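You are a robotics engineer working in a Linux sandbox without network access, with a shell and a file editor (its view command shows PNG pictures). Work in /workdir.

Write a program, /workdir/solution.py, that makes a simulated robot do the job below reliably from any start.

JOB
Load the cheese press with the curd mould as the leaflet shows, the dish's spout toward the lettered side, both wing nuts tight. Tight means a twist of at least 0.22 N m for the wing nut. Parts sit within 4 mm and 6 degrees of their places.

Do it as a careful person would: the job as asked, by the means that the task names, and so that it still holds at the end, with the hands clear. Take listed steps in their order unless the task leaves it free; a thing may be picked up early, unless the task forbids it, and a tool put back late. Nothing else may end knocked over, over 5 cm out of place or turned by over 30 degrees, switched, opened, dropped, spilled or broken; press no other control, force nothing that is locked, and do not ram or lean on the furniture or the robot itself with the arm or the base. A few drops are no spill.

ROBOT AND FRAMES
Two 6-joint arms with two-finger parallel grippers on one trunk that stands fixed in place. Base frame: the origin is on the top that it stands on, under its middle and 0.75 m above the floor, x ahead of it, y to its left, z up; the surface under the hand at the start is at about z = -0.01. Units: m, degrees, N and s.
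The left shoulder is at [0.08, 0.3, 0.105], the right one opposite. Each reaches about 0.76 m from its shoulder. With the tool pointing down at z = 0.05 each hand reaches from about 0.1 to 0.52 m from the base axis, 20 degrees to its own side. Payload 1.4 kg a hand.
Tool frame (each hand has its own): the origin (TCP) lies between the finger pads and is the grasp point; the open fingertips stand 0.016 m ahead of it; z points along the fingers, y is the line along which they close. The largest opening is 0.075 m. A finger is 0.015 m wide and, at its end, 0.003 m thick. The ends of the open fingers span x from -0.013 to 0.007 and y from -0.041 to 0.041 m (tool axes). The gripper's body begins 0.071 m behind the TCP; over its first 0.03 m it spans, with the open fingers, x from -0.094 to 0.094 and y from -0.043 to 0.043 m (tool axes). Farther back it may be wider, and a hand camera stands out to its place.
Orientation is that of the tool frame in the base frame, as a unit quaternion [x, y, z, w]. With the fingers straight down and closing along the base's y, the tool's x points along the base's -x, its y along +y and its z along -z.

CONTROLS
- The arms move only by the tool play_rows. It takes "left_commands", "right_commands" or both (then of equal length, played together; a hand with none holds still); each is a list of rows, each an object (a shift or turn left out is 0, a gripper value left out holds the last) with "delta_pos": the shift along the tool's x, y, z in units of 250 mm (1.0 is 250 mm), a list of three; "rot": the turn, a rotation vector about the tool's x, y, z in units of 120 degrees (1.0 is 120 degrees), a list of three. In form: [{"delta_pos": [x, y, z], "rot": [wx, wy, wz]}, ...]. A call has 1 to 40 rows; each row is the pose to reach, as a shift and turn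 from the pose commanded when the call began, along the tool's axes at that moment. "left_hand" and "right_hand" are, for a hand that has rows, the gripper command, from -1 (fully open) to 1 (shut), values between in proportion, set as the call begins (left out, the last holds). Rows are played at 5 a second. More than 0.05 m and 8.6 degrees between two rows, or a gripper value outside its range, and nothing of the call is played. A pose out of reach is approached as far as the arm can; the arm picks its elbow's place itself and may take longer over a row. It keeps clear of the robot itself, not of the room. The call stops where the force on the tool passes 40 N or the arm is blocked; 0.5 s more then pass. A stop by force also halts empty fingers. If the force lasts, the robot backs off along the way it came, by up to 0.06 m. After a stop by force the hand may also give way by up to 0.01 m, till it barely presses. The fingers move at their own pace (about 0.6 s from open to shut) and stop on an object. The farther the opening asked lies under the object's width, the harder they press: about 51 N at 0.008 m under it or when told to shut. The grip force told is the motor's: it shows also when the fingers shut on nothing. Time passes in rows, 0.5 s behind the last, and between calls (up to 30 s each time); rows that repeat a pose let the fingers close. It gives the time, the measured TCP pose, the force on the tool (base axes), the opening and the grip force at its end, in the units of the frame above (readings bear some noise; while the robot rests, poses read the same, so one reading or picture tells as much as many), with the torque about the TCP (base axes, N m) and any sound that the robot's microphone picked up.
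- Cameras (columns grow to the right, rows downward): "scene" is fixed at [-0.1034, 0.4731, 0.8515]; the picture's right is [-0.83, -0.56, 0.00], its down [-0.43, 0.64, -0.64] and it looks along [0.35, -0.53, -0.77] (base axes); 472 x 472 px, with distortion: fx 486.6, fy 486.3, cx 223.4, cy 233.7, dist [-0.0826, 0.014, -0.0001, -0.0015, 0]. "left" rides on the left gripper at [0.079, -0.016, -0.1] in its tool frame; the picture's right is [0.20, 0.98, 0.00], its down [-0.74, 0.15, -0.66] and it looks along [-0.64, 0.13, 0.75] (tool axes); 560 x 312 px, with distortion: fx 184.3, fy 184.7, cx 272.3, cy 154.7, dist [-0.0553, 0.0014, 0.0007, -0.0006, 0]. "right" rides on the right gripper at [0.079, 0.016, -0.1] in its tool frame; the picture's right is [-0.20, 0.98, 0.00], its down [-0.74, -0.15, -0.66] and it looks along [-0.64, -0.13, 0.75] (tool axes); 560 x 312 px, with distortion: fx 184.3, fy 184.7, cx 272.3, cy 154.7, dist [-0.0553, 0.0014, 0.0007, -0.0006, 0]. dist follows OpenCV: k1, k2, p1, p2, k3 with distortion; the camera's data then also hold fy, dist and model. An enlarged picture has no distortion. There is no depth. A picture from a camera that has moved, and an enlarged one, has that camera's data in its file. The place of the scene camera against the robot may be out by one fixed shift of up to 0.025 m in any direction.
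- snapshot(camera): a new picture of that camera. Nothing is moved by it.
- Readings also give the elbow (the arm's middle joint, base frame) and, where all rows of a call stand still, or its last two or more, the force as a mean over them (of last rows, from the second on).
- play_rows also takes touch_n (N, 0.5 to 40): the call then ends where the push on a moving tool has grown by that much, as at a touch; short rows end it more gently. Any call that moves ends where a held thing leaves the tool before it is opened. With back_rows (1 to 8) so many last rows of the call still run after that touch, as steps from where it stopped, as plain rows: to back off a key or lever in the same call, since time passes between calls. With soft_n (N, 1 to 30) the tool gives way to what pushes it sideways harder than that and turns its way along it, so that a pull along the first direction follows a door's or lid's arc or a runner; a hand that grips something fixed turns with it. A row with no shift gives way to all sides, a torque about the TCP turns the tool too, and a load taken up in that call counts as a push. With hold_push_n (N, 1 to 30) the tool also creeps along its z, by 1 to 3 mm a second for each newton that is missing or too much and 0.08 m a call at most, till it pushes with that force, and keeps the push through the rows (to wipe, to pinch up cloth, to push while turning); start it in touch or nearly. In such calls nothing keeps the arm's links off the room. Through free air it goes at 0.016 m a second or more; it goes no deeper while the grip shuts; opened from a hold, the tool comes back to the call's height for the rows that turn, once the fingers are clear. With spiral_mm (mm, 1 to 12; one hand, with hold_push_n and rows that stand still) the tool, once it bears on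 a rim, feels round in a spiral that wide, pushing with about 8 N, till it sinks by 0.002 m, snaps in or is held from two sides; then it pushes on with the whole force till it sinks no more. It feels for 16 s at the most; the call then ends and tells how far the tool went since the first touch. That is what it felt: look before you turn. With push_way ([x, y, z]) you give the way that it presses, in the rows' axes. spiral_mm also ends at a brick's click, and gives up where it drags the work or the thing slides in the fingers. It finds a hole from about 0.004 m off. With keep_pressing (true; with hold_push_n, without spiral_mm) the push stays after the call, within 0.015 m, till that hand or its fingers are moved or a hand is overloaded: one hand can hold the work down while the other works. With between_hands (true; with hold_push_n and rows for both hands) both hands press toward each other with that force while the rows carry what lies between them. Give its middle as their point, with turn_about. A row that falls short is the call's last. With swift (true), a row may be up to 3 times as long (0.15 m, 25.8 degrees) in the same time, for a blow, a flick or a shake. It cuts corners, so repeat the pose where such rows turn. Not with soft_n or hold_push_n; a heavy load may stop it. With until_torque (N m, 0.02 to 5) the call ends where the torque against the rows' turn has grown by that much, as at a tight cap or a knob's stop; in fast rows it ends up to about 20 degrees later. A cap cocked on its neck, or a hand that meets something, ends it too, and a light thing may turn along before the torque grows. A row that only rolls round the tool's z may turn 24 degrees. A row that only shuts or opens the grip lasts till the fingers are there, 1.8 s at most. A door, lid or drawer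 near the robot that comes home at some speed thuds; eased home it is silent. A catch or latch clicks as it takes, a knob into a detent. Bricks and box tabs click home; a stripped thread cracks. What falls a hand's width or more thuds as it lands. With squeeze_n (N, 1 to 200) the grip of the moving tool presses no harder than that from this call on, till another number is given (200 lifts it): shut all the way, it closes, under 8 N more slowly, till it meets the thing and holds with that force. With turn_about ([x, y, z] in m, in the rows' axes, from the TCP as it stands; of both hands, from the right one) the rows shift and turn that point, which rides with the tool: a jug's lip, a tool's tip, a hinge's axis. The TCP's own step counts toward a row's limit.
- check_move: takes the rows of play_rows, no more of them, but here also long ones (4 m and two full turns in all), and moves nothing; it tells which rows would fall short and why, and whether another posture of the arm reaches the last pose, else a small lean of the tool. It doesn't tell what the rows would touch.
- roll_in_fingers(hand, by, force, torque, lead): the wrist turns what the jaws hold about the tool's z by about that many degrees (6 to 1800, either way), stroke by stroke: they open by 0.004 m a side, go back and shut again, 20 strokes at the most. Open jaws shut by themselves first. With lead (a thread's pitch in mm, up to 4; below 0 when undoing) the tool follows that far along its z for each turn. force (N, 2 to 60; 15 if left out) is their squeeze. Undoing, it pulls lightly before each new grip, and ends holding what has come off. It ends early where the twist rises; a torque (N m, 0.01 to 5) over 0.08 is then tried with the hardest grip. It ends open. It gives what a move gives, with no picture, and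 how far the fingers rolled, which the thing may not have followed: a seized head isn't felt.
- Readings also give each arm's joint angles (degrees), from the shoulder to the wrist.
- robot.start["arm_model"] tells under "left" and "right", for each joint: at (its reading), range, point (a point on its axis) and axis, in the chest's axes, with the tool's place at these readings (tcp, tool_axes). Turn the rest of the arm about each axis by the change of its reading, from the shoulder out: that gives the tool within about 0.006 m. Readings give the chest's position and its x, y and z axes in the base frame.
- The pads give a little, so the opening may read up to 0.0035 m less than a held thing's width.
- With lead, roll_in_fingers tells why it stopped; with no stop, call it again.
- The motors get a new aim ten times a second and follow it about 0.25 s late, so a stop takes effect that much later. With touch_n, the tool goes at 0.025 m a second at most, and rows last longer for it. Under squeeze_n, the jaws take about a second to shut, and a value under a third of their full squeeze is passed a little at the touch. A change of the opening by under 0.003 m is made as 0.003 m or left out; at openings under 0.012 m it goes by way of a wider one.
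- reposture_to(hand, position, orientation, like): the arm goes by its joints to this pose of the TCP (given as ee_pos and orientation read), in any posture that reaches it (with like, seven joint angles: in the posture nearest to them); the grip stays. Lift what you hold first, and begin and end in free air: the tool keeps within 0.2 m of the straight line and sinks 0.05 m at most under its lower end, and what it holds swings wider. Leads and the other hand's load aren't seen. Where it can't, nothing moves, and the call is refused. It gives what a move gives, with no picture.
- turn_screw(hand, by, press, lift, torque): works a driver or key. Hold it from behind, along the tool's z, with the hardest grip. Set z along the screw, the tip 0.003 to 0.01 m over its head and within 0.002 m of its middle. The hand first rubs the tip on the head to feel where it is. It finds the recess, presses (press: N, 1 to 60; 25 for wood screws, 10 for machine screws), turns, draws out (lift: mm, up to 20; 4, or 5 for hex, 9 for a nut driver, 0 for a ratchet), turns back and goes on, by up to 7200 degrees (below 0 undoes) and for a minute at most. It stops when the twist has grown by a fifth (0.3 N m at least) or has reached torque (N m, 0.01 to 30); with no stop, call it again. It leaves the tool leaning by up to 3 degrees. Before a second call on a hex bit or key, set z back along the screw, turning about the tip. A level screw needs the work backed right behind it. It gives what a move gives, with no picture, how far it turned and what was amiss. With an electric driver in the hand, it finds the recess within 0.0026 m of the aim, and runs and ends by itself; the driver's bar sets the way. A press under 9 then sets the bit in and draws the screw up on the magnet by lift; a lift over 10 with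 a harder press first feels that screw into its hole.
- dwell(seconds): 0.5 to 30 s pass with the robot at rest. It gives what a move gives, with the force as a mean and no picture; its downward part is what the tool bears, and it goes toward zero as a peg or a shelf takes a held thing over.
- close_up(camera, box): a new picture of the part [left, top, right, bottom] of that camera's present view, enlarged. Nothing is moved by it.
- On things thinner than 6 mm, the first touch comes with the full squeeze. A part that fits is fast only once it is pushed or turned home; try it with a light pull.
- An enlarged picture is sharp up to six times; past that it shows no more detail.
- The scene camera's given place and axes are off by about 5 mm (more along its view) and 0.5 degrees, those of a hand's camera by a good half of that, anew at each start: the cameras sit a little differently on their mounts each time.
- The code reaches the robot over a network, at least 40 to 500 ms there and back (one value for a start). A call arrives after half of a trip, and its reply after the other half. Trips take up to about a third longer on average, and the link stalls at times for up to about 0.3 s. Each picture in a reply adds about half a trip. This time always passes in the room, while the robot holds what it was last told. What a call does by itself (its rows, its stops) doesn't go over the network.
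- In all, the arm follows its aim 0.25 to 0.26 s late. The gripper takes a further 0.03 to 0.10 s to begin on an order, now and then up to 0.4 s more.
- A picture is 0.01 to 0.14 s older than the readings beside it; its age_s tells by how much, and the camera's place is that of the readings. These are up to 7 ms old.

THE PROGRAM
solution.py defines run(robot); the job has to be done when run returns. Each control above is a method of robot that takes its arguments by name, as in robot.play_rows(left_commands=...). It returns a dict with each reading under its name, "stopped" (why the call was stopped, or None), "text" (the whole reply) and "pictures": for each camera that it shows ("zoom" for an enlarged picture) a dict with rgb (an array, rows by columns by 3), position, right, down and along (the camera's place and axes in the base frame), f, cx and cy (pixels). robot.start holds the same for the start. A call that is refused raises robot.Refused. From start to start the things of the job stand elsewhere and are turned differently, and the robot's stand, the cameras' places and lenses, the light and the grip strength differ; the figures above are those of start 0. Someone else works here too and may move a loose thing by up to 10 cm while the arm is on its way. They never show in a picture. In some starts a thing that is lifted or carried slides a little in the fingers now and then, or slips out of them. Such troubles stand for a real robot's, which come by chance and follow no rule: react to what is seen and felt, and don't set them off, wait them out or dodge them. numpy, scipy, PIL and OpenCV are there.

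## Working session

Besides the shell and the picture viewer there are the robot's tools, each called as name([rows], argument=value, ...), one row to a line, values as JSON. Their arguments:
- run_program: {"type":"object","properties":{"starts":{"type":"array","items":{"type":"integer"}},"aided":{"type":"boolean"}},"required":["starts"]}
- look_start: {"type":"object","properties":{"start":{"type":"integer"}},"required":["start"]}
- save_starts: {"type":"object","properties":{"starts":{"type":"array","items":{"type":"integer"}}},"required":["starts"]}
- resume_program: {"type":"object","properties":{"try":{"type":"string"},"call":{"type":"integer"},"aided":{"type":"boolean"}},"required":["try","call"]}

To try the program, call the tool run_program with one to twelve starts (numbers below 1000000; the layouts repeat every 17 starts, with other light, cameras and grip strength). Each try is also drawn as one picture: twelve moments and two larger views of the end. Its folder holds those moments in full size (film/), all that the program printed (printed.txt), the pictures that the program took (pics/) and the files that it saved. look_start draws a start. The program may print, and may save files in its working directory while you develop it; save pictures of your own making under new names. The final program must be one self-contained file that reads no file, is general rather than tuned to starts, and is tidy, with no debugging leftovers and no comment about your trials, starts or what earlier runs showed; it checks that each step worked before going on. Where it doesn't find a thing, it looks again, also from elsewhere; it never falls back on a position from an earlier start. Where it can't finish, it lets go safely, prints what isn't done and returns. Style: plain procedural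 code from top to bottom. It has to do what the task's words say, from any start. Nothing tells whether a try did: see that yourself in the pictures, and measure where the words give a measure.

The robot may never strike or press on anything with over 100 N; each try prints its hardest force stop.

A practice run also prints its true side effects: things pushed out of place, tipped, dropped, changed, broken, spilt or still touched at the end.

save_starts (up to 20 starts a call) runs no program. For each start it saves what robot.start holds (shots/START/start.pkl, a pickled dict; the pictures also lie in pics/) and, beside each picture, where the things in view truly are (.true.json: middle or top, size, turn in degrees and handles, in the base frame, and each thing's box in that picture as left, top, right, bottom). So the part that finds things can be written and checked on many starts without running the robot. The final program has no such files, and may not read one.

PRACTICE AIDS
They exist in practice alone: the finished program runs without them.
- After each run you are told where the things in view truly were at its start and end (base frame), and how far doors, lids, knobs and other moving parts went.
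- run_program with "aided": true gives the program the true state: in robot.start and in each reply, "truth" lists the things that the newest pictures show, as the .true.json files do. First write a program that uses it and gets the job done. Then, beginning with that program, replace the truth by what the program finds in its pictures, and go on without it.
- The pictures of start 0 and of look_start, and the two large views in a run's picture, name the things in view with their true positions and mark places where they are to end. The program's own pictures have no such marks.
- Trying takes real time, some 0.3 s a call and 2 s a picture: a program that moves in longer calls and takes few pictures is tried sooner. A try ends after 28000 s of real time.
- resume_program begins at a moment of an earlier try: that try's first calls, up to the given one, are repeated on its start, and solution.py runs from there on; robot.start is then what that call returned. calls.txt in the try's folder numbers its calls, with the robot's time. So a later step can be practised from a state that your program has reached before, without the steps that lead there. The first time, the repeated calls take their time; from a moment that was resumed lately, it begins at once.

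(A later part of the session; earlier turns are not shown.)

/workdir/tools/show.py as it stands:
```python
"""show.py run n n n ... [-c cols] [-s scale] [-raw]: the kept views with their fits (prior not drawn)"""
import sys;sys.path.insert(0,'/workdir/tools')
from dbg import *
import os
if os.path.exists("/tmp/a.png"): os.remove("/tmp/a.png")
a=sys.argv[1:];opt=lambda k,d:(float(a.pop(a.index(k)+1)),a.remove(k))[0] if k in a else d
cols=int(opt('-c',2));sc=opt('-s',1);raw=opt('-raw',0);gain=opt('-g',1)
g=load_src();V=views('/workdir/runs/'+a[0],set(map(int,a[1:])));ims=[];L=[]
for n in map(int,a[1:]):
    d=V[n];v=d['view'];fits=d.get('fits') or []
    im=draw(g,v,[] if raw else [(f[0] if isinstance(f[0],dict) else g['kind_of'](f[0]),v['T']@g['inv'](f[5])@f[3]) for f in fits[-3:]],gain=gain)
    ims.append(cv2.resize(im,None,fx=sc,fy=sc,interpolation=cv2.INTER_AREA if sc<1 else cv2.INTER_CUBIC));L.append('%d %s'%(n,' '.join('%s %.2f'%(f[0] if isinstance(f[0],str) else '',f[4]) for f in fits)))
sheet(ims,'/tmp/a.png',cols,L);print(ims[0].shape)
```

View /tmp/a.png

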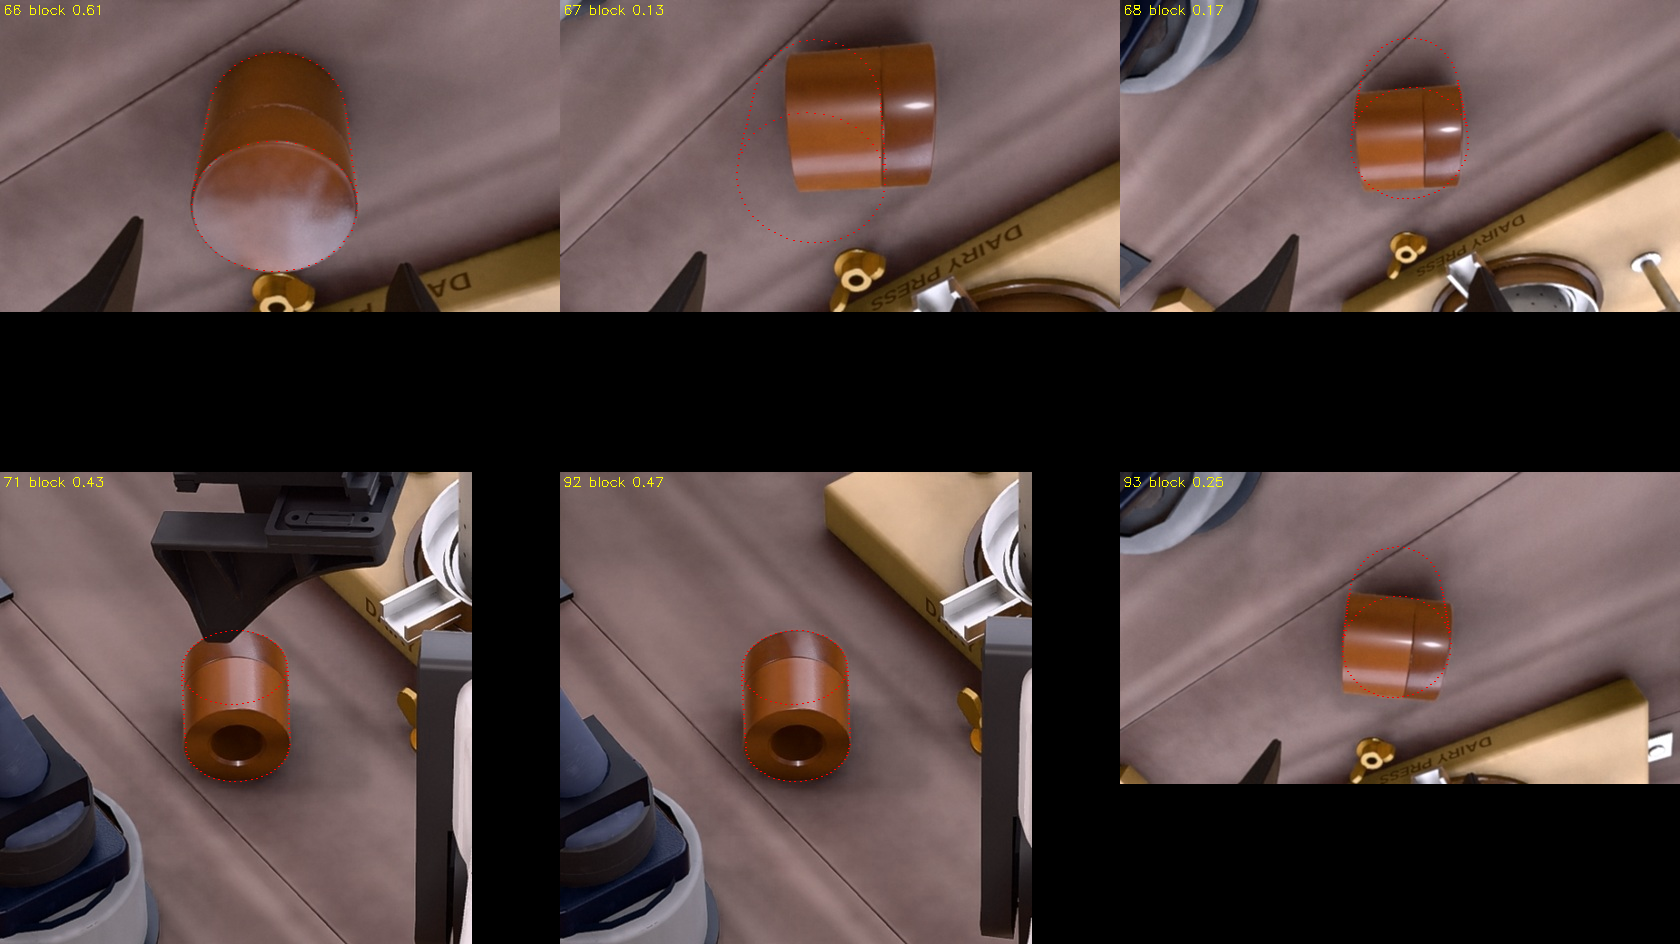

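```bash
cd /workdir && for f in runs/0*/log.txt; do grep -n -B400 "held thing left" $f | grep -E "jaws (left|right) 0.000|held thing left the tool; the commanded pose is now the measured one \||take " | tail -4 | sed "s|^|$f |" | sed 's/the commanded pose is now the measured one//' | cut -c1-215; done
```

```text
runs/016_start10/log.txt 247-[ 436.6] take block True
runs/016_start10/log.txt 299-[ 504.4]  jaws right 0.000 -> 0.0375 52N call 200
runs/016_start10/log.txt 303-[ 506.9] take bar True
runs/016_start10/log.txt 350:[ 625.1]   note STOP stopped in row 15 (right hand): the held thing left the tool;  | time: 625.1 left_ee_pos: [-0.1589, 0.5611, 0.2341] left_orientation: [0.89, -0.418, -0.163, -0.078] 
runs/022_start3/log.txt 531-[1788.0] jaws right 0.000 -> 0.0408 50N call 591
runs/022_start3/log.txt 532:[1790.1] note STOP stopped in row 3 (right hand): the held thing left the tool;  | time: 1790.1 left_ee_pos: [-0.1559, 0.5569, 0.2353] left_orientation: [0.891, -0.418, -0.163, -0.072] le
runs/022_start3/log.txt 541-[1819.7] jaws right 0.000 -> 0.0408 50N call 608
runs/022_start3/log.txt 542:[1821.4] note STOP stopped in row 3 (right hand): the held thing left the tool;  | time: 1821.4 left_ee_pos: [-0.1559, 0.5569, 0.2353] left_orientation: [0.891, -0.418, -0.163, -0.072] le
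runs/023_start0/log.txt 521-[ 900.1] take second nut True
runs/023_start0/log.txt 665-[1161.0]  jaws right 0.000 -> 0.0139 51N call 424
runs/023_start0/log.txt 745-[1280.4]  jaws left 0.000 -> 0.0145 51N call 488
runs/023_start0/log.txt 770:[1327.3]   note STOP stopped in row 3 (right hand): the held thing left the tool;  | time: 1327.3 left_ee_pos: [-0.1535, 0.5469, 0.2228] left_orientation: [0.895, -0.416, -0.145, -0.067] 
runs/023_start10/log.txt 144-[ 264.1]  jaws left 0.000 -> 0.0053 52N call 98
runs/023_start10/log.txt 148-[ 266.6] take mould True
runs/023_start10/log.txt 206-[ 383.8]  jaws right 0.000 -> 0.0206 52N call 141
runs/023_start10/log.txt 207:[ 386.2]   note STOP stopped in row 6 (right hand): the held thing left the tool;  | time: 386.2 left_ee_pos: [-0.1598, 0.5621, 0.2274] left_orientation: [0.893, -0.415, -0.157, -0.072] 
runs/023_start11/log.txt 96-[ 170.8] take mould False
runs/023_start11/log.txt 115-[ 186.1]  jaws left 0.000 -> 0.0054 58N call 78
runs/023_start11/log.txt 120-[ 188.5] take mould True
runs/023_start11/log.txt 121:[ 192.6]  note STOP stopped in row 7 (left hand): the held thing left the tool;  | time: 192.6 left_ee_pos: [0.1091, -0.0346, 0.2128] left_orientation: [0.831, 0.527, -0.074, 0.16] left_
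runs/023_start12/log.txt 849-[1474.9]  jaws right 0.000 -> 0.0211 59N call 640
runs/023_start12/log.txt 853-[1477.3] take second nut True
runs/023_start12/log.txt 940:[1639.8]  note STOP stopped in row 8 (right hand): the held thing left the tool;  | time: 1639.8 left_ee_pos: [-0.1611, 0.5611, 0.2303] left_orientation: [0.893, -0.415, -0.159, -0.073] 
runs/023_start12/log.txt 960:[1675.7]  note STOP stopped in row 10 (right hand): the held thing left the tool;  | time: 1675.7 left_ee_pos: [-0.161, 0.5611, 0.2303] left_orientation: [0.893, -0.415, -0.16, -0.073] l
runs/023_start14/log.txt 824:[1418.0]  note STOP stopped in row 15 (right hand): the held thing left the tool;  | time: 1418.0 left_ee_pos: [-0.1569, 0.5587, 0.2301] left_orientation: [0.896, -0.409, -0.158, -0.067]
runs/023_start14/log.txt 837:[1441.6]  note STOP stopped in row 14 (right hand): the held thing left the tool;  | time: 1441.6 left_ee_pos: [-0.1569, 0.5587, 0.2301] left_orientation: [0.896, -0.409, -0.158, -0.067]
runs/023_start14/log.txt 852:[1466.7]  note STOP stopped in row 13 (right hand): the held thing left the tool;  | time: 1466.7 left_ee_pos: [-0.1569, 0.5587, 0.2301] left_orientation: [0.896, -0.409, -0.158, -0.067]
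runs/023_start14/log.txt 869:[1494.0]  note STOP stopped in row 13 (right hand): the held thing left the tool;  | time: 1494.0 left_ee_pos: [-0.1569, 0.5587, 0.2301] left_orientation: [0.896, -0.409, -0.158, -0.067]
runs/023_start16/log.txt 210-[ 363.9]  jaws left 0.000 -> 0.0466 56N call 150
runs/023_start16/log.txt 214-[ 366.3] take block True
runs/023_start16/log.txt 267-[ 448.3]  jaws right 0.000 -> 0.0374 56N call 187
runs/023_start16/log.txt 268:[ 450.8]   note STOP stopped in row 6 (right hand): the held thing left the tool;  | time: 450.8 left_ee_pos: [-0.1575, 0.5573, 0.2283] left_orientation: [0.893, -0.418, -0.153, -0.072] 
runs/023_start4/log.txt 676:[1161.7]  note STOP stopped in row 8 (right hand): the held thing left the tool;  | time: 1161.7 left_ee_pos: [-0.1589, 0.5587, 0.2277] left_orientation: [0.892, -0.421, -0.149, -0.066] l
runs/023_start4/log.txt 711:[1226.0]  note STOP stopped in row 8 (right hand): the held thing left the tool;  | time: 1226.0 left_ee_pos: [-0.1588, 0.5588, 0.2277] left_orientation: [0.892, -0.421, -0.149, -0.066] l
runs/023_start4/log.txt 754:[1307.8]  note STOP stopped in row 8 (right hand): the held thing left the tool;  | time: 1307.8 left_ee_pos: [-0.1588, 0.5588, 0.2277] left_orientation: [0.892, -0.421, -0.149, -0.066] l
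runs/023_start4/log.txt 869:[1555.1]  note STOP stopped in row 7 (right hand): the held thing left the tool;  | time: 1555.1 left_ee_pos: [-0.1588, 0.5588, 0.2277] left_orientation: [0.892, -0.421, -0.149, -0.066] l
runs/023_start8/log.txt 536:[ 916.6]  note STOP stopped in row 8 (left hand): the held thing left the tool;  | time: 916.6 left_ee_pos: [0.302, 0.1759, 0.1813] left_orientation: [-0.032, 0.984, 0.012, 0.174] left_co
runs/023_start8/log.txt 573:[ 980.3]  note STOP stopped in row 21 (left hand): the held thing left the tool;  | time: 980.3 left_ee_pos: [0.3037, 0.185, 0.1804] left_orientation: [0.662, 0.732, -0.11, 0.115] left_co
runs/023_start8/log.txt 588:[1013.9]  note STOP stopped in row 11 (left hand): the held thing left the tool;  | time: 1013.9 left_ee_pos: [0.3023, 0.177, 0.1815] left_orientation: [0.165, 0.971, -0.028, 0.17] left_c
runs/023_start8/log.txt 659:[1172.3]  note STOP stopped in row 8 (left hand): the held thing left the tool;  | time: 1172.3 left_ee_pos: [0.3005, 0.176, 0.1791] left_orientation: [-0.008, 0.986, 0.009, 0.167] left_c
runs/024_start12/log.txt 72-[ 106.1] take dish True
runs/024_start12/log.txt 119-[ 173.0]  jaws left 0.000 -> 0.0059 59N call 83
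runs/024_start12/log.txt 124-[ 175.4] take mould True
runs/024_start12/log.txt 126:[ 178.9]  note STOP stopped in row 4 (left hand): the held thing left the tool;  | time: 178.9 left_ee_pos: [0.3891, 0.3237, 0.1657] left_orientation: [0.727, 0.679, 0.095, 0.015] left_c
runs/024_start16/log.txt 167-[ 330.0]  jaws right 0.000 -> 0.0207 56N call 127
runs/024_start16/log.txt 171-[ 332.4] take follower True
runs/024_start16/log.txt 233-[ 435.9]  jaws left 0.000 -> 0.0466 56N call 169
runs/024_start16/log.txt 234:[ 438.6]   note STOP stopped in row 9 (left hand): the held thing left the tool;  | time: 438.6 left_ee_pos: [0.1219, 0.0231, 0.0852] left_orientation: [0.319, 0.943, -0.069, 0.068] left
```

```bash
cd /workdir && awk -F'[][]' '$2>379 && $2<704' runs/024_start7/log.txt | grep -vE "fit_press|fit_part|best_grip|sight_press" | cut -c1-140 | uniq | head -150
```

```text
[ 379.3] glide right True miss [-0.3 -1.1 -1.9 -0.3  0.3  0.1] F[-2. -2. -2.]
[ 379.3]  observe follower True [ 2.6 -1.1 84.9] y0.2 t0.5
[ 379.3] shows_seated follower True [('follower plate', [0.31, -0.095, 0.092], 85.0)]
[ 379.3] CHECKPOINT follower call 145
[ 379.3] TROUBLE the block does not sit right
[ 382.8]  jaws right 0.070 -> 0.0695 0N call 147
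[ 390.0]  travel right q[-26. -17. 124.  83.  98. -42.] miss [-2.1  1.3  0.3  0.2 -0.1 -0.2]
[ 390.0]  observe block True [-182.5 -303.7   -0.1] y-2.5 t0.1
[ 392.1]   glide right True miss [ 0.3  0.4 -0.9  0.4  0.2  0.2] F[ 0. -1.  2.]
[ 392.1]  settle right off 0.8 [ 0.3  0.4 -0.9  0.4  0.2  0.2]
[ 392.1]  observe block True [-182.8 -303.1   -0. ] y-2.5 t0.1
[ 393.7]   glide right True miss [-0.3  0.9 -1.7  0.1  0.   0. ] F[ 1. -0.  2.]
[ 393.7]  settle right off 1.4 [-0.3  0.9 -1.7  0.1  0.   0. ]
[ 395.8]  glide right True miss [ 0.1 -0.6 -0.1 -0.   0.1 -0.2] F[1. 1. 3.]
[ 395.8]  settle right off 0.6 [ 0.1 -0.6 -0.1 -0.   0.1 -0.2]
[ 397.3]  jaws right 0.000 -> 0.0464 51N call 154
[ 399.8]  glide right True miss [ 0.7 -0.4  1.2 -0.2 -0.4 -0.3] F[-1.  1. -2.]
[ 399.8]  check_hold True part [-182.6 -304.8   40.7] y-2.8 t0.7
[ 399.8] take block True
[ 399.8] lookout [-33.4  25.5  -0.    0.   -0.    0. ]
[ 411.4] travel right q[ 61.   4.  92.  82. 105. -98.] miss [-0.4  3.  -3.1 -0.2  0.4  0.2]
[ 411.4] check_hold True part [-30.2  28.7 140. ] y140.4 t0.4
[ 411.4] observe follower True [ 1.8 -1.2 84.9] y0.2 t0.3
[ 411.4] lookout [-33.4  25.5  -0.   -0.    0.    0. ]
[ 417.2] glide right True miss [ 1.2  1.5 -1.1 -0.2  0.5  0.1] F[3. 3. 2.]
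[ 417.2] check_hold True part [-37.8  29.6 129.9] y140.3 t9.0
[ 417.2] observe follower True [ 1.9 -1.3 85. ] y0.2 t0.2
[ 421.4] glide right True miss [-0.2  0.  -1.8  0.1  0.4 -0.3] F[0. 4. 1.]
[ 426.3] settle right off 1.3 [-0.  -0.2 -1.9 -0.2  0.5 -0.1]
[ 426.3] check_hold True part [ -0.3  -0.4 126.1] y140.0 t4.5
[ 426.3] observe follower True [ 1.7 -1.4 85. ] y0.2 t0.2
[ 430.4]  glide right True miss [-1.1  1.   0.4  0.4  0.2  0.3] F[ 1. -0.  2.]
[ 440.2] settle right off 0.5 [-0.1 -0.5  0.4  0.  -0.1  0.2]
[ 440.2] check_hold True part [  1.9  -1.7 118.3] y140.4 t0.4
[ 440.2] observe follower False [ 1.7 -1.4 85. ] y0.2 t0.2
[ 456.8] settle right off 1.6 [-0.3  1.3  1.2  0.2 -0.1  0.1]
[ 456.8] check_hold True part [  3.    1.8 117.3] y139.9 t2.9
[ 456.8] observe follower False [ 1.7 -1.4 85. ] y0.2 t0.2
[ 473.4] settle right off 0.7 [ 0.2 -0.4  0.4 -0.3  0.  -0.1]
[ 473.4] check_hold True part [  1.7  -2.3 114.5] y140.2 t1.1
[ 473.4] observe follower True [ 2.2 -1.4 85. ] y0.2 t0.2
[ 480.2]  ease right miss [-0.5 -0.7  7.8  0.5 -1.   0.1] F[-2.  0.  4.]
[ 488.1]  stir [-4.2  2.1 16.   0.8  1.2  0.4] F[-2.  0. -0.]
[ 493.0]  ease right miss [-3.7  2.2 -3.   0.7  1.7  0.3] F[-1.  1.  0.]
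[ 493.0] sink True lifted 3.9 of 20
[ 494.5] glide right True miss [-4.2  2.1 -2.2  0.6  1.2  0.4] F[-0.  1.  4.]
[ 499.4] ease right miss [-3.3  0.9  3.7  1.2  0.8  0.1] F[-3.  0.  2.]
[ 500.9] jaws right 0.070 -> 0.0703 0N call 194
[ 503.4] glide right True miss [ 0.5 -0.5 -0.5 -0.1  0.1 -0. ] F[-1. -0. -2.]
[ 503.4]  observe block True [ 2.5 -2.7 92.4] y140.3 t0.7
[ 503.4] shows_seated block False [('pressure block', [0.312, -0.097, 0.111], 147.0)]
[ 512.9] travel right q[ 35.  13.  74.  83.  84. -21.] miss [-0.4 -2.9  0.4 -0.1  0.5  0.1]
[ 512.9]  observe block True [ 3.9 -3.1 92.9] y140.3 t0.2
[ 512.9] shows_seated block False [('pressure block', [0.312, -0.097, 0.111], 147.0)]
[ 526.9] travel right q[  0. -22. 115.  75.  50. 112.] miss [ 1.9  0.4  1.8 -0.5 -0.7  0. ]
[ 526.9]  observe block True [ 3.8 -4.4 94.3] y140.3 t0.4
[ 526.9] shows_seated block False [('pressure block', [0.312, -0.097, 0.111], 147.0)]
[ 529.9]  jaws right 0.070 -> 0.0703 0N call 205
[ 541.5]  travel right q[ 37.   8.  82.  76.  85. -12.] miss [-0.4  0.8 -0.6 -0.3  0.2 -0.1]
[ 541.5]  observe block True [ 4.2 -3.5 94.4] y140.3 t0.9
[ 543.2]   glide right True miss [ 0.5  1.  -1.6 -0.  -0.   0.4] F[4. 2. 3.]
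[ 543.2]  settle right off 1.5 [ 0.5  1.  -1.6 -0.  -0.   0.4]
[ 543.2]  observe block True [ 3.8 -3.3 94.7] y140.3 t1.1
[ 548.5]  settle right off 1.5 [ 1.4 -0.1 -0.9 -0.3  0.3 -0.1]
[ 550.6]  glide right True miss [-0.1  0.5  0.2  0.  -0.1  0. ] F[4. 2. 2.]
[ 550.6]  settle right off 0.5 [-0.1  0.5  0.2  0.  -0.1  0. ]
[ 552.0]  jaws right 0.000 -> 0.0467 50N call 213
[ 554.5]  glide right True miss [-2.9 -1.5 -0.3 -0.1  0.1  0.1] F[-3. -3. -4.]
[ 554.5]  check_hold True part [  0.8  -4.1 134.9] y140.4 t0.8
[ 554.5] take block True
[ 554.5] lookout [14.7 13.6 -0.  -0.   0.   0. ]
[ 556.9] travel right q[39. 12. 79. 74. 88. -1.] miss [-1.8 -0.7 -0.6  0.1 -0.1  0.2]
[ 556.9] check_hold True part [ 15.8  11.  142.4] y130.4 t0.2
[ 556.9] observe follower True [ 2.8 -2.7 84.8] y0.2 t0.3
[ 556.9] lookout [24.2  3.3 -0.   0.   0.   0. ]
[ 561.0] glide right True miss [-0.1 -0.2  0.8  0.3 -0.1 -0.3] F[-0.  0.  1.]
[ 561.0] check_hold True part [ 27.1  -0.4 135.6] y129.9 t0.4
[ 561.0] observe follower True [ 3.  -2.7 84.6] y0.2 t0.4
[ 564.7] glide right True miss [ 0.1  0.5 -0.7  0.1 -0.1  0.1] F[4. 2. 1.]
[ 565.8]  glide right True miss [ 0.1  0.2 -0.8 -0.1  0.2 -0. ] F[3. 2. 3.]
[ 565.8] settle right off 0.5 [ 0.1  0.2 -0.8 -0.1  0.2 -0. ]
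[ 565.8] check_hold True part [  2.9  -2.6 124.8] y130.2 t0.2
[ 565.8] observe follower True [ 3.2 -2.8 84.5] y0.2 t0.4
[ 569.4]  glide right True miss [-1.1  0.8 -0.6 -0.3  0.1  0.2] F[3. 1. 2.]
[ 584.0] settle right off 0.7 [ 0.6  0.1  0.6  0.2 -0.  -0.1]
[ 584.0] check_hold True part [  3.8  -2.5 116.2] y130.1 t0.2
[ 584.0] observe follower False [ 3.2 -2.8 84.5] y0.2 t0.4
[ 591.0]  ease right miss [ 0.   0.6  0.6 -0.  -0.1  0.2] F[ 1. -0.  1.]
[ 595.9]  ease right miss [-0.1  0.6  1.  -0.1 -0.2  0.2] F[-1.  1.  0.]
[ 595.9] sink True lifted 8.0 of 20
[ 597.0] glide right True miss [-0.  -0.   1.1  0.2  0.1  0.1] F[2. 2. 2.]
[ 601.9] ease right miss [ 0.3  0.3  3.2  0.1 -0.2  0.2] F[1. 1. 2.]
[ 603.3] jaws right 0.070 -> 0.0699 0N call 240
[ 605.8] glide right True miss [-0.3 -0.5 -0.3  0.2 -0.3 -0. ] F[-4. -2. -3.]
[ 605.8]  observe block True [ 2.7 -1.7 93.6] y130.4 t0.9
[ 605.8] shows_seated block False [('pressure block', [0.311, -0.095, 0.111], 137.0)]
[ 618.1] travel right q[  68.   -9.   98.   80.  115. -112.] miss [-0.1 -0.2 -0.7  0.3  0.1 -0.4]
[ 618.1]  observe block True [ 4.1 -1.9 95.1] y130.4 t1.8
[ 618.1] shows_seated block False [('pressure block', [0.311, -0.095, 0.111], 137.0)]
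[ 639.3] travel right q[ -0. -23. 115.  75.  50. 113.] miss [-1.  -0.8  0.4 -0.3 -1.  -0.1]
[ 639.3]  observe block True [ 3.3 -2.4 93.9] y130.4 t0.5
[ 639.3] shows_seated block False [('pressure block', [0.311, -0.095, 0.111], 137.0)]
[ 642.1]  jaws right 0.070 -> 0.0699 0N call 253
[ 653.8]  travel right q[ 38.   8.  82.  75.  85. -12.] miss [-1.7 -0.4  0.9 -0.3  0.3  0. ]
[ 653.8]  observe block True [ 3.5 -1.4 93.9] y130.4 t0.8
[ 655.5]   glide right True miss [-1.   1.1 -1.4 -0.2  0.2  0.4] F[3. 1. 2.]
[ 655.5]  settle right off 1.7 [-1.   1.1 -1.4 -0.2  0.2  0.4]
[ 655.5]  observe block True [ 3.5 -1.2 94. ] y130.4 t1.2
[ 657.0]   glide right True miss [ 0.5  0.5 -1.4 -0.1  0.1  0.1] F[4. 2. 3.]
[ 657.0]  settle right off 1.1 [ 0.5  0.5 -1.4 -0.1  0.1  0.1]
[ 659.1]  glide right True miss [ 0.8  0.4  0.2  0.1 -0.1 -0. ] F[3. 3. 2.]
[ 659.1]  settle right off 0.9 [ 0.8  0.4  0.2  0.1 -0.1 -0. ]
[ 660.6]  jaws right 0.000 -> 0.0467 51N call 261
[ 663.1]  glide right True miss [-1.1 -2.2 -0.3  0.1  0.4 -0.3] F[-4. -3. -4.]
[ 663.1]  check_hold True part [  2.1  -3.8 134.5] y130.1 t1.7
[ 663.1] take block True
[ 663.1] lookout [16.8 10.8  0.   0.  -0.   0. ]
[ 665.6] travel right q[38. 12. 79. 74. 88. -1.] miss [-2.2 -0.3  0.1 -0.1  0.   0.1]
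[ 665.6] check_hold True part [ 18.3   7.  142.6] y120.3 t0.1
[ 665.6] observe follower True [ 2.8 -1.7 84.7] y0.2 t0.3
[ 665.6] lookout [24.4 -1.   0.   0.  -0.  -0. ]
[ 669.6] glide right True miss [ 0.9  0.3  0.9  0.3 -0.  -0.4] F[0. 2. 1.]
[ 669.6] check_hold True part [ 28.1  -3.2 135.6] y119.8 t0.3
[ 669.6] observe follower True [ 2.3 -1.7 84.7] y0.2 t0.2
[ 673.0] glide right True miss [ 0.5  0.6 -0.8 -0.3 -0.2  0.2] F[4. 2. 2.]
[ 674.1]  glide right True miss [ 0.5  0.2 -1.3 -0.1  0.  -0.2] F[3. 3. 2.]
[ 674.1] settle right off 0.9 [ 0.5  0.2 -1.3 -0.1  0.  -0.2]
[ 674.1] check_hold True part [  1.8  -2.8 123.3] y120.0 t2.1
[ 674.1] observe follower True [ 2.3 -1.6 84.5] y0.2 t0.3
[ 681.1] settle right off 0.6 [ 0.8  0.1 -0.2 -0.2  0.3  0. ]
[ 681.1] check_hold True part [  2.9  -1.7 115.3] y120.2 t0.3
[ 681.1] observe follower False [ 2.3 -1.6 84.5] y0.2 t0.3
[ 688.1]  ease right miss [-0.  -0.2 -1.  -0.1  0.1  0.2] F[1. 0. 1.]
[ 693.0]  ease right miss [-0.4  0.  -0.7 -0.1 -0.   0.3] F[1. 1. 1.]
[ 693.0] sink True lifted 6.3 of 20
[ 694.1] glide right True miss [-0.9  0.7 -1.4 -0.1 -0.   0.2] F[2. 1. 2.]
[ 699.0] ease right miss [-0.9  0.4  3.7  0.5 -0.7  0.2] F[-1. -0.  1.]
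[ 700.5] jaws right 0.070 -> 0.0703 0N call 285
[ 703.0] glide right True miss [-0.1 -0.8  1.1  0.1 -0.1  0. ] F[-3. -3. -3.]
[ 703.0]  observe block True [ 1.5 -0.5 93.5] y120.4 t0.9
[ 703.0] shows_seated block True [('pressure block', [0.31, -0.095, 0.111], 124.0)]
[ 703.0] CHECKPOINT block call 287
[ 703.0] TROUBLE the bar does not sit right
```

```bash
cd /workdir && for d in runs/024_*; do echo "== $d"; grep -B1 "shows_seated" $d/log.txt | grep -vE "^--" | paste - - | sed -E 's/\[ *([0-9.]+)\] +observe ([a-z]+) ([A-Za-z]+) (.*) (t[0-9.]+).*shows_seated [a-z]+ ([A-Za-z]+).*/\2 \3 \4 \5 \6/' | tr -s ' ' | tr '\n' '|'; echo; done
```

```text
== runs/024_start1
dish True [ 0.3 -0.9 28.5] y-179.5 t0.5 True|mould True [-0.4 -0.5 31.9] y-19.2 t0.4 True|follower True [-0.9 0.3 85.5] y10.7 t0.6 True|block True [-1.7 0.3 93.5] y70.8 t0.7 True|bar True [ 0.4 0.7 142.3] y179.8 t0.6 True|
== runs/024_start10
dish True [ 1. 0. 29.9] y-179.6 t0.4 True|mould True [-2.1 -1. 30.1] y-19.5 t0.3 True|follower True [-2.3 0.8 84.9] y120.7 t0.3 True|block True [-1.3 -0.2 94.3] y-149.2 t0.5 True|bar True [ 0.8 2.1 142.2] y-179.4 t0.2 True|
== runs/024_start11
dish True [ 0.6 -1.1 29.7] y-179.8 t0.2 True|mould True [ 0.7 -0.9 31.2] y30.2 t0.3 True|follower True [-0. 1. 84.7] y-159.6 t0.4 True|block True [ 0.7 1.1 92.8] y0.6 t1.1 True|bar True [ 1. -0.9 142.7] y-0.2 t0.2 True|
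== runs/024_start12
dish True [-1.4 -0.5 29.5] y179.9 t0.2 True|mould True [-2.2 -0.1 27.9] y-50.1 t0.1 True|follower True [-0.3 0.8 85.1] y-50.0 t0.3 True|block True [ 0.7 -1.5 93.3] y9.8 t1.0 True|bar True [ -0. 0.7 143.9] y0.4 t0.3 True|
== runs/024_start14
dish True [-0.4 -0.5 29.5] y179.9 t0.1 True|mould True [ 0. 0.9 31.8] y-29.9 t0.3 True|follower True [ 0.2 2.3 85.1] y-129.8 t0.4 True|block True [ 0.6 3.4 93.8] y20.2 t0.1 False|block True [ 0.4 2.6 93.8] y20.2 t0.3 True|bar True [ -0. 0.6 143.3] y-179.9 t0.4 True|
== runs/024_start16
dish True [ 0.1 -0.3 28.8] y178.6 t0.7 True|mould True [ 0.9 -2.2 31.6] y-11.5 t0.4 True|follower True [ 2.6 -0.3 85. ] y18.3 t0.4 True|
== runs/024_start2
dish True [-0.8 0.5 28.9] y179.6 t0.9 True|mould True [-2. 0.5 32.1] y-50.3 t0.3 True|follower True [-0.9 1.9 85.4] y-10.3 t0.3 True|block True [-0.1 2.2 94.5] y-10.1 t0.7 True|bar True [ 1. -1.3 141.6] y0.1 t0.3 True|
== runs/024_start4
dish True [ 1. 0.4 29.3] y-179.8 t0.2 True|mould True [ 0.8 0.1 31.8] y-39.7 t0.1 True|follower True [ 0.6 0. 85.5] y-19.8 t0.5 True|block True [-0.4 0.3 93.1] y80.2 t0.8 True|bar True [ 1. -0.1 142.6] y0.2 t0.5 True|
== runs/024_start5
dish True [-0.9 -0.1 29.5] y-179.4 t0.2 True|mould True [-1.1 -0.8 31.5] y80.5 t0.5 True|follower True [-0.9 0. 85. ] y40.7 t0.4 True|block True [-0.3 0. 93.2] y70.6 t0.7 True|bar True [ 1.6 -0. 143.7] y-179.7 t0.1 True|
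== runs/024_start7
dish True [ 0.8 -0.7 29.7] y179.9 t0.2 False|dish True [ 0.7 -0.7 28.4] y-179.7 t0.3 True|mould True [ 1.7 -2. 31.5] y20.2 t0.4 True|follower True [ 2.6 -1.1 84.9] y0.2 t0.5 True|block True [ 2.5 -2.7 92.4] y140.3 t0.7 False|block True [ 3.9 -3.1 92.9] y140.3 t0.2 False|block True [ 3.8 -4.4 94.3] y140.3 t0.4 False|block True [ 2.7 -1.7 93.6] y130.4 t0.9 False|block True [ 4.1 -1.9 95.1] y130.4 t1.8 False|block True [ 3.3 -2.4 93.9] y130.4 t0.5 False|block True [ 1.5 -0.5 93.5] y120.4 t0.9 True|bar True [ 0.7 0.8 143.2] y-179.6 t0.3 True|
== runs/024_start8
dish True [ 0.7 0.1 29.2] y179.9 t0.4 True|mould True [-0.7 -1. 30.8] y-30.2 t0.2 True|follower True [ 0.5 -0.2 85.1] y-60.2 t0.3 True|block True [-0.5 -1.4 93.2] y49.8 t1.0 True|bar True [ 0.4 0.4 144.1] y-0.6 t0.4 True|
== runs/024_start9
dish True [ 0.8 -0.3 29.5] y179.9 t0.2 True|mould True [ 0.7 -1.2 31.5] y-100.2 t0.1 True|follower True [ 1.8 -0.3 86.3] y99.6 t0.3 True|block True [ 1. 2.3 93.5] y-20.4 t1.1 True|bar True [ 0.4 0.4 144.1] y0.2 t0.7 True|
```

```bash
cd /workdir && awk -F'[][]' '$2>524 && $2<1058' runs/024_start8/log.txt | grep -vE "best_grip|glide" | cut -c1-140 | uniq | head -120
```

```text
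[ 527.7]  jaws right 0.060 -> 0.0595 0N call 189
[ 539.3]   travel left q[-100.   12.   67.   82.   90.   -0.] miss [-0.5 -1.4 -2.1 -0.8  0.   0.2]
[ 554.0]  travel right q[-14.  20.  81.  78.  63. -87.] miss [ 2.1 -1.2  0.9 -0.  -0.5  0. ]
[ 554.0]   fit_part #82 bar share 0.85 step [-5.7 -2.8 -0.8 -0.4  0.8  0. ]
[ 554.0]  observe bar True [ 133.3 -393.6   -0.1] y-11.9 t0.0
[ 557.0]  settle right off 0.5 [ 0.3  0.2  0.4 -0.2 -0.4  0.2]
[ 557.0]   fit_part #83 bar share 0.84 step [-0.9  0.1 -0.5  0.   0.1 -0.2]
[ 557.0]  observe bar True [ 133.1 -393.6   -0. ] y-12.1 t0.0
[ 559.1]  settle right off 2.4 [ 1.  -2.1 -0.1 -0.1 -0.1 -0.4]
[ 561.0]  settle right off 1.1 [ 0.   1.1 -0.2 -0.1 -0.2 -0. ]
[ 562.6]  jaws right 0.000 -> 0.0374 58N call 199
[ 565.3]   fit_part #84 bar share 0.75 step [ 0.3  0.3 -0.5  0.  -0.3 -0.2]
[ 565.3]  check_hold True part [ 131.3 -390.4   34.1] y-11.9 t0.8
[ 565.3] take bar True
[ 565.3] lookout [ 69.7 -21.    0.    2.8  -2.9   0. ]
[ 572.5] travel right q[ 43.  33.  41.  84.  71. -40.] miss [-1.7 -0.3 -2.4 -0.5  0.5 -0.2]
[ 572.5]  fit_part #85,86,87 bar share 0.75 step [ 0.2  0.1 -0.1  0.  -0.1  0. ]
[ 572.5] check_hold True part [ 68.4 -20.3 197.2] y-0.2 t3.4
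[ 572.5]  fit_press #88,85,86,87 press share 0.44 step [-3.3  9.9 -1.   1.   0.1  0.1]
[ 572.5]  fit_press #88,85,86,87 press share 0.44 step [-0.   0.  -0.2  0.  -0.  -0. ]
[ 572.5] sight_press True [ 0.2  0.4 -1.5  2.1  1.8 -3.7]
[ 572.5] lookout [-56.9 -59.2   0.    0.   -0.    0. ]
[ 583.0]  fit_part #89,90,91 bar share 0.76 step [-0.3  0.   0.1  0.   0.3  0.1]
[ 583.0] check_hold True part [-57.  -62.3 188.6] y-0.1 t1.0
[ 583.0]  fit_press #92,89,90,91 press share 0.52 step [ 2.5  0.3  4.6 -0.  -0.4  0.3]
[ 583.0] sight_press True [ 0.5 -0.1  0.3  0.9  1.6 -3. ]
[ 596.8] settle right off 1.8 [ 0.8  0.7 -1.9 -0.2  0.  -0.1]
[ 596.8]  fit_part #93 bar share 0.77 step [ 0.2 -0.   0.1  0.  -0.3 -0.1]
[ 596.8] check_hold True part [  1.    0.6 181.1] y-0.2 t0.3
[ 596.8]  fit_press #94,93 press share 0.43 step [-0.8  4.2 -4.5  0.1  0.4 -0.6]
[ 596.8]  fit_press #94,93 press share 0.43 step [-0.3  0.4 -0.8  0.   0.1 -0.1]
[ 596.8] sight_press True [ 0.3 -0.7 -0.1  1.9  1.8 -4. ]
[ 615.6] settle right off 2.2 [-0.3 -0.9  2.8  0.2 -0.  -0.1]
[ 615.6]  fit_part #95 bar share 0.76 step [ 0.   0.1  0.2  0.3 -0.1  0. ]
[ 615.6] check_hold True part [ -0.2  -0.8 176.1] y-0.1 t0.5
[ 615.6]  fit_press #96,95 press share 0.43 step [-0.4 -0.3 -0.2 -0.1  0.1  0. ]
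[ 615.6] sight_press True [ 0.3 -0.8  0.   1.8  1.8 -4. ]
[ 632.7] settle right off 2.1 [ 0.7  0.5  2.2  0.4 -0.4  0. ]
[ 632.7]  fit_part #97 bar share 0.73 step [ 0.  -0.1 -0.2 -0.4  0.  -0. ]
[ 632.7] check_hold True part [  0.8   0.6 175.3] y0.0 t0.4
[ 632.7]  fit_press #98,97 press share 0.43 step [ 0.1 -0.5 -0.1 -0.1  0.1 -0. ]
[ 632.7] sight_press True [ 0.3 -0.9  0.2  1.6  1.9 -3.9]
[ 649.3] settle right off 2.6 [ 0.6  1.   2.   0.7 -0.4 -0. ]
[ 649.3]  fit_part #99 bar share 0.76 step [-0.  -0.1 -0.3 -0.6  0.   0. ]
[ 649.3] check_hold True part [  0.7   1.1 175.1] y0.0 t0.4
[ 649.3]  fit_press #100,99 press share 0.42 step [ 0.2 -0.4 -0.  -0.   0.  -0.1]
[ 649.3] sight_press True [ 0.4 -0.9  0.2  1.6  1.9 -3.9]
[ 666.0] settle right off 3.3 [ 0.9  2.1  1.7  0.9 -0.3  0.1]
[ 666.0]  fit_part #101 bar share 0.76 step [-0.  -0.2 -0.4 -0.9 -0.   0. ]
[ 666.0] check_hold True part [  0.9   2.2 174.8] y0.1 t0.3
[ 666.0]  fit_press #102,101 press share 0.42 step [ 0.4 -0.5 -0.3 -0.1 -0.  -0.1]
[ 666.0] sight_press True [ 0.4 -1.   0.2  1.5  1.8 -4. ]
[ 682.6] settle right off 3.7 [ 0.5  2.6  2.   0.8 -0.1  0.3]
[ 687.7]  ease right miss [ 0.1  3.4 11.5  2.1 -0.8  0.3] F[ 1. -0. 11.]
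[ 695.8]  stir [ 3.5  8.2 33.1  2.3 -0.5  0.8] F[-3. -1.  4.]
[ 709.6]  stir [ 4.8 11.8 33.3  3.  -0.3  0.6] F[-5. -4.  0.]
[ 709.6] sink False lifted 38.3 of 27
[ 712.5] lookout [ 69.7 -21.   -0.    1.4  -1.5  -0. ]
[ 714.7] travel right q[ 43.  35.  39.  84.  69. -39.] miss [  2.2  -1.3 -12.4  -1.5   1.5   0. ]
[ 714.7]  fit_part #103,104,105 bar share 0.73 step [-0.  -0.5 -1.2 -2.7  0.2  0.1]
[ 714.7] check_hold True part [ 71.7 -22.2 185.5] y0.2 t2.8
[ 714.7]  fit_press #106,103,104,105 press share 0.45 step [ 0.8 -2.6  3.7  0.1 -0.1 -0.3]
[ 714.7] sight_press True [ 0.8 -0.5  0.4  1.   1.9 -3.9]
[ 714.7] lookout [ 69.7 -21.   -0.    0.   -0.    0. ]
[ 720.4]  fit_part #107,108,109 bar share 0.74 step [-0.  -0.1  0.1 -0.   0.  -0. ]
[ 720.4] check_hold True part [ 69.9 -21.6 177.2] y-0.0 t2.5
[ 720.4]  fit_press #110,107,108,109 press share 0.44 step [-0.5 -1.6  2.2 -0.1 -0.1  0. ]
[ 720.4] sight_press True [ 0.8 -0.3  0.5  0.7  1.8 -3.9]
[ 736.8] settle right off 1.1 [-0.  -0.  -1.5 -0.   0.4  0.2]
[ 736.8]  fit_part #111 bar share 0.73 step [ 0.1  0.   0.1  0.2 -0.  -0.1]
[ 736.8] check_hold True part [ -0.2   0.  181.6] y0.1 t0.4
[ 736.8]  fit_press #112,111 press share 0.44 step [-0.3  5.8 -3.2  0.1 -0.3  0.6]
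[ 736.8]  fit_press #112,111 press share 0.45 step [-0.4  1.1 -1.3 -0.1 -0.  -0. ]
[ 736.8] sight_press True [ 0.1 -0.9  0.2  1.8  1.6 -3.9]
[ 755.6] settle right off 3.4 [-0.5 -3.2  0.4 -0.4 -0.2 -0.1]
[ 755.6]  fit_part #113 bar share 0.73 step [-0.1 -0.  -0.  -0.1  0.1  0.1]
[ 755.6] check_hold True part [ -0.4  -3.4 173.2] y-0.1 t0.5
[ 755.6]  fit_press #114,113 press share 0.42 step [-1.7  0.6  0.3  0.1  0.2  0.1]
[ 755.6] sight_press True [ 0.1 -0.9  0.2  1.8  1.8 -3.9]
[ 772.6] settle right off 3.8 [ 0.3 -3.4  0.4 -0.6 -0.3 -0.2]
[ 772.6]  fit_part #115 bar share 0.74 step [-0. -0.  0. -0.  0. -0.]
[ 772.6] check_hold True part [  0.6  -3.6 173. ] y-0.2 t0.6
[ 772.6]  fit_press #116,115 press share 0.42 step [-0.1 -0.1  0.3 -0.   0.1 -0.1]
[ 772.6] sight_press True [ 0.1 -1.   0.4  1.6  1.8 -3.9]
[ 789.4] settle right off 3.7 [-0.6 -3.2  1.9 -0.4 -0.1 -0.4]
[ 789.4]  fit_part #117 bar share 0.75 step [ 0.1 -0.  -0.  -0.  -0.1 -0. ]
[ 789.4] check_hold True part [ -0.3  -3.3 174.6] y-0.4 t0.4
[ 789.4]  fit_press #118,117 press share 0.42 step [ 0.2 -0.3  0.  -0.1 -0.1  0. ]
[ 789.4] sight_press True [ 0.1 -1.   0.5  1.5  1.8 -3.9]
[ 806.0] settle right off 3.7 [-0.3  2.7  2.2  0.7 -0.3  0.3]
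[ 806.0]  fit_part #119 bar share 0.73 step [ 0.  -0.  -0.1 -0.1 -0.   0. ]
[ 806.0] check_hold True part [ -0.4   2.8 175.5] y0.3 t0.7
[ 806.0]  fit_press #120,119 press share 0.44 step [ 0.9 -0.1 -0.  -0.  -0.  -0. ]
[ 806.0] sight_press True [ 0.2 -1.1  0.7  1.4  1.8 -3.8]
[ 822.7] settle right off 1.6 [-0.4 -0.5  1.9  0.3  0.1 -0. ]
[ 827.8]  ease right miss [-1.2 -0.8 11.8  1.1 -0.7 -0. ] F[0. 0. 3.]
[ 835.9]  stir [ 2.4  1.  31.9  0.7 -0.4 -0.1] F[-5. -3. -4.]
[ 849.6]  stir [ 1.7  0.1 31.3  0.5 -0.2 -0.2] F[-5. -4. -4.]
[ 849.6] sink False lifted 32.1 of 27
[ 852.5] lookout [ 69.4 -41.    0.    0.   -0.    0. ]
[ 854.8] travel right q[ 40.  31.  46.  82.  67. -41.] miss [ 3.  -2.6 -0.2 -0.3 -0.2 -0.2]
[ 854.8]  fit_part #121,122,123 bar share 0.74 step [-0.1 -0.  -0.1 -0.3 -0.1  0.1]
[ 854.8] check_hold True part [ 73.2 -42.7 199.6] y-0.2 t0.7
[ 854.8]  fit_press #124,121,122,123 press share 0.43 step [ 0.9 -5.5  1.7 -0.2 -0.  -0.4]
[ 854.8] sight_press True [ 0.7 -0.7  0.7  0.8  1.7 -3.6]
[ 854.8] lookout [ 69.7 -21.    0.   -0.   -0.    0. ]
[ 860.7]  fit_part #125,126,127 bar share 0.74 step [-0.   0.   0.1  0.  -0.   0. ]
[ 860.7] check_hold True part [ 69.7 -18.  192.3] y-0.1 t0.2
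[ 860.7]  fit_press #128,125,126,127 press share 0.44 step [-3.2  0.2  0.5  0.   0.3  0.2]
[ 860.7] sight_press True [ 0.5 -0.6  0.6  0.6  1.8 -3.7]
[ 876.8] settle right off 1.2 [ 0.4 -0.3 -1.4 -0.2  0.   0.1]
[ 876.8]  fit_part #129 bar share 0.72 step [ 0.1  0.  -0.  -0.   0.1 -0.1]
[ 876.8] check_hold True part [  0.5  -0.4 181.5] y-0.0 t0.2
[ 876.8]  fit_press #130,129 press share 0.43 step [ 1.4  4.9 -1.6  0.2 -0.4  0.4]
[ 876.8] sight_press True [ 0.2 -1.   0.5  1.4  1.7 -3.6]
[ 895.2] settle right off 1.3 [-0.4 -0.3  1.4  0.2 -0.1  0.1]
[ 895.2]  fit_part #131 bar share 0.74 step [-0.  -0.  -0.   0.   0.1  0. ]
[ 895.2] check_hold True part [ -0.4  -0.3 174.5] y0.2 t0.2
[ 895.2]  fit_press #132,131 press share 0.44 step [ 0.7  0.3 -0.4 -0.   0.  -0.3]
[ 895.2] sight_press True [ 0.2 -1.   0.6  1.5  1.6 -3.8]
```

```bash
cd /workdir && python3 tools/show.py 024_start8 92 90 91 94 93 88 -c 3; awk -F'[][]' '$2>895 && $2<1058' runs/024_start8/log.txt | grep -vE "best_grip|glide|fit_part" | cut -c1-140 | uniq | head -60
```

```text
(312, 560, 3)
[ 895.2] settle right off 1.3 [-0.4 -0.3  1.4  0.2 -0.1  0.1]
[ 895.2] check_hold True part [ -0.4  -0.3 174.5] y0.2 t0.2
[ 895.2]  fit_press #132,131 press share 0.44 step [ 0.7  0.3 -0.4 -0.   0.  -0.3]
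[ 895.2] sight_press True [ 0.2 -1.   0.6  1.5  1.6 -3.8]
[ 912.1] settle right off 2.1 [ 0.6  0.4  2.   0.4 -0.2 -0.1]
[ 912.1] check_hold True part [  0.8   0.6 175.3] y-0.1 t0.5
[ 912.1]  fit_press #134,133 press share 0.44 step [-0.1  0.9 -0.3 -0.1  0.  -0.1]
[ 912.1] sight_press True [ 0.1 -1.2  0.8  1.5  1.5 -4. ]
[ 928.7] settle right off 2.3 [ 0.4  1.8  1.8  0.2 -0.3 -0. ]
[ 928.7] check_hold True part [  0.4   1.8 175. ] y-0.0 t0.3
[ 928.7]  fit_press #136,135 press share 0.42 step [-0.9  0.6 -0.5 -0.2  0.1  0.2]
[ 928.7] sight_press True [-0.  -1.4  1.   1.3  1.5 -3.9]
[ 945.2] settle right off 2.3 [ 0.1  1.3  1.9  0.4 -0.4  0.2]
[ 945.2] check_hold True part [  0.1   1.4 175.1] y0.2 t0.4
[ 945.2]  fit_press #138,137 press share 0.43 step [-0.9  0.4 -0.4 -0.1  0.   0.2]
[ 945.2] sight_press True [-0.2 -1.5  1.1  1.3  1.5 -3.9]
[ 951.7]  ease right miss [ 0.5  0.7 11.4  1.5 -1.1 -0. ] F[ 0. -1.  7.]
[ 959.8]  stir [ 2.7  5.2 32.5  1.7 -0.6  0.6] F[-5. -4. -0.]
[ 973.5]  stir [ 4.1  7.5 33.   2.3 -0.3  0.3] F[-4. -4. -0.]
[ 973.5] sink False lifted 36.9 of 27
[ 976.2] lookout [ 69.4 -41.    0.   -0.    0.   -0. ]
[ 978.4] travel right q[ 41.  30.  47.  81.  66. -41.] miss [ 1.6 -2.7 -8.  -1.4  1.4  0.1]
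[ 978.4] check_hold True part [ 71.  -43.6 190.4] y0.1 t3.7
[ 978.4]  fit_press #142,139,140,141 press share 0.44 step [ 2.4 -5.7  5.3  0.4  0.1 -0.7]
[ 978.4]  fit_press #142,139,140,141 press share 0.44 step [ 0.  -0.2  0.2  0.1 -0.   0. ]
[ 978.4] sight_press True [ 1.1 -0.8  1.   0.6  2.  -3.4]
[ 978.4] lookout [ 69.7 -21.    0.    0.    0.    0. ]
[ 985.5] check_hold True part [ 67.4 -20.7 178. ] y0.2 t2.3
[ 985.5]  fit_press #146,143,144,145 press share 0.45 step [-2.5  1.4  1.7  0.2 -0.1  0.4]
[ 985.5] sight_press True [ 0.8 -0.5  0.9  0.6  2.2 -3.3]
[1001.7] settle right off 1.5 [-0.3 -0.8 -1.2 -0.2  0.1  0.1]
[1001.7] check_hold True part [ -0.4  -0.8 181.7] y0.1 t0.3
[1001.7]  fit_press #148,147 press share 0.39 step [ 1.1 -1.4 -1.5 -0.1 -0.1 -0.5]
[1001.7] sight_press True [ 0.9 -0.4  0.4  1.   1.9 -3.7]
[1020.2] settle right off 1.9 [-0.2 -0.8  2.4  0.2 -0.1 -0.2]
[1020.2] check_hold True part [ -0.1  -0.8 175.5] y-0.2 t0.2
[1020.2]  fit_press #150,149 press share 0.38 step [ 0.7  0.1 -0.3  0.2 -0.1 -0.2]
[1020.2] sight_press True [ 0.9 -0.2 -0.1  1.5  1.8 -3.8]
[1027.2] settle right off 0.6 [-0.2 -0.3 -0.5 -0.2  0.1 -0. ]
[1027.2] check_hold True part [ -0.2  -0.4 172.5] y-0.0 t0.2
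[1027.2]  fit_press #152,151 press share 0.38 step [-0.1 -0.1 -0.2  0.  -0.  -0.1]
[1027.2] sight_press True [ 0.9 -0.1 -0.3  1.6  1.8 -3.9]
[1033.8]  ease right miss [ 0.2  0.   9.1  0.8 -0.6 -0.1] F[0. 0. 2.]
[1041.9]  stir [ 1.4  0.5 25.9  0.3  0.1  0.1] F[-4. -2. -3.]
[1046.9]  ease right miss [ 0.6  0.7 -3.6 -0.5  0.4  0.1] F[ 2.  2. -1.]
[1046.9] sink True lifted 11.0 of 27
[1053.6] ease right miss [ 0.9  0.9  4.9  0.4 -0.2  0.1] F[1. 2. 2.]
[1055.2] jaws right 0.060 -> 0.0604 0N call 360
[1057.5]   fit_press #154,153 press share 0.45 step [0.4 1.3 1.5 0.3 0.3 0.6]
[1057.5]  sight_press True [ 1.2 -0.4  0.5  1.1  2.5 -3.1]
[1057.5]  observe bar True [  0.4   0.4 144.1] y-0.6 t0.4
[1057.5] shows_seated bar True [('press bar', [0.302, 0.08, 0.149], 88.0)]
[1057.5] CHECKPOINT bar call 362
[1057.5] TROUBLE the first nut does not sit right
```

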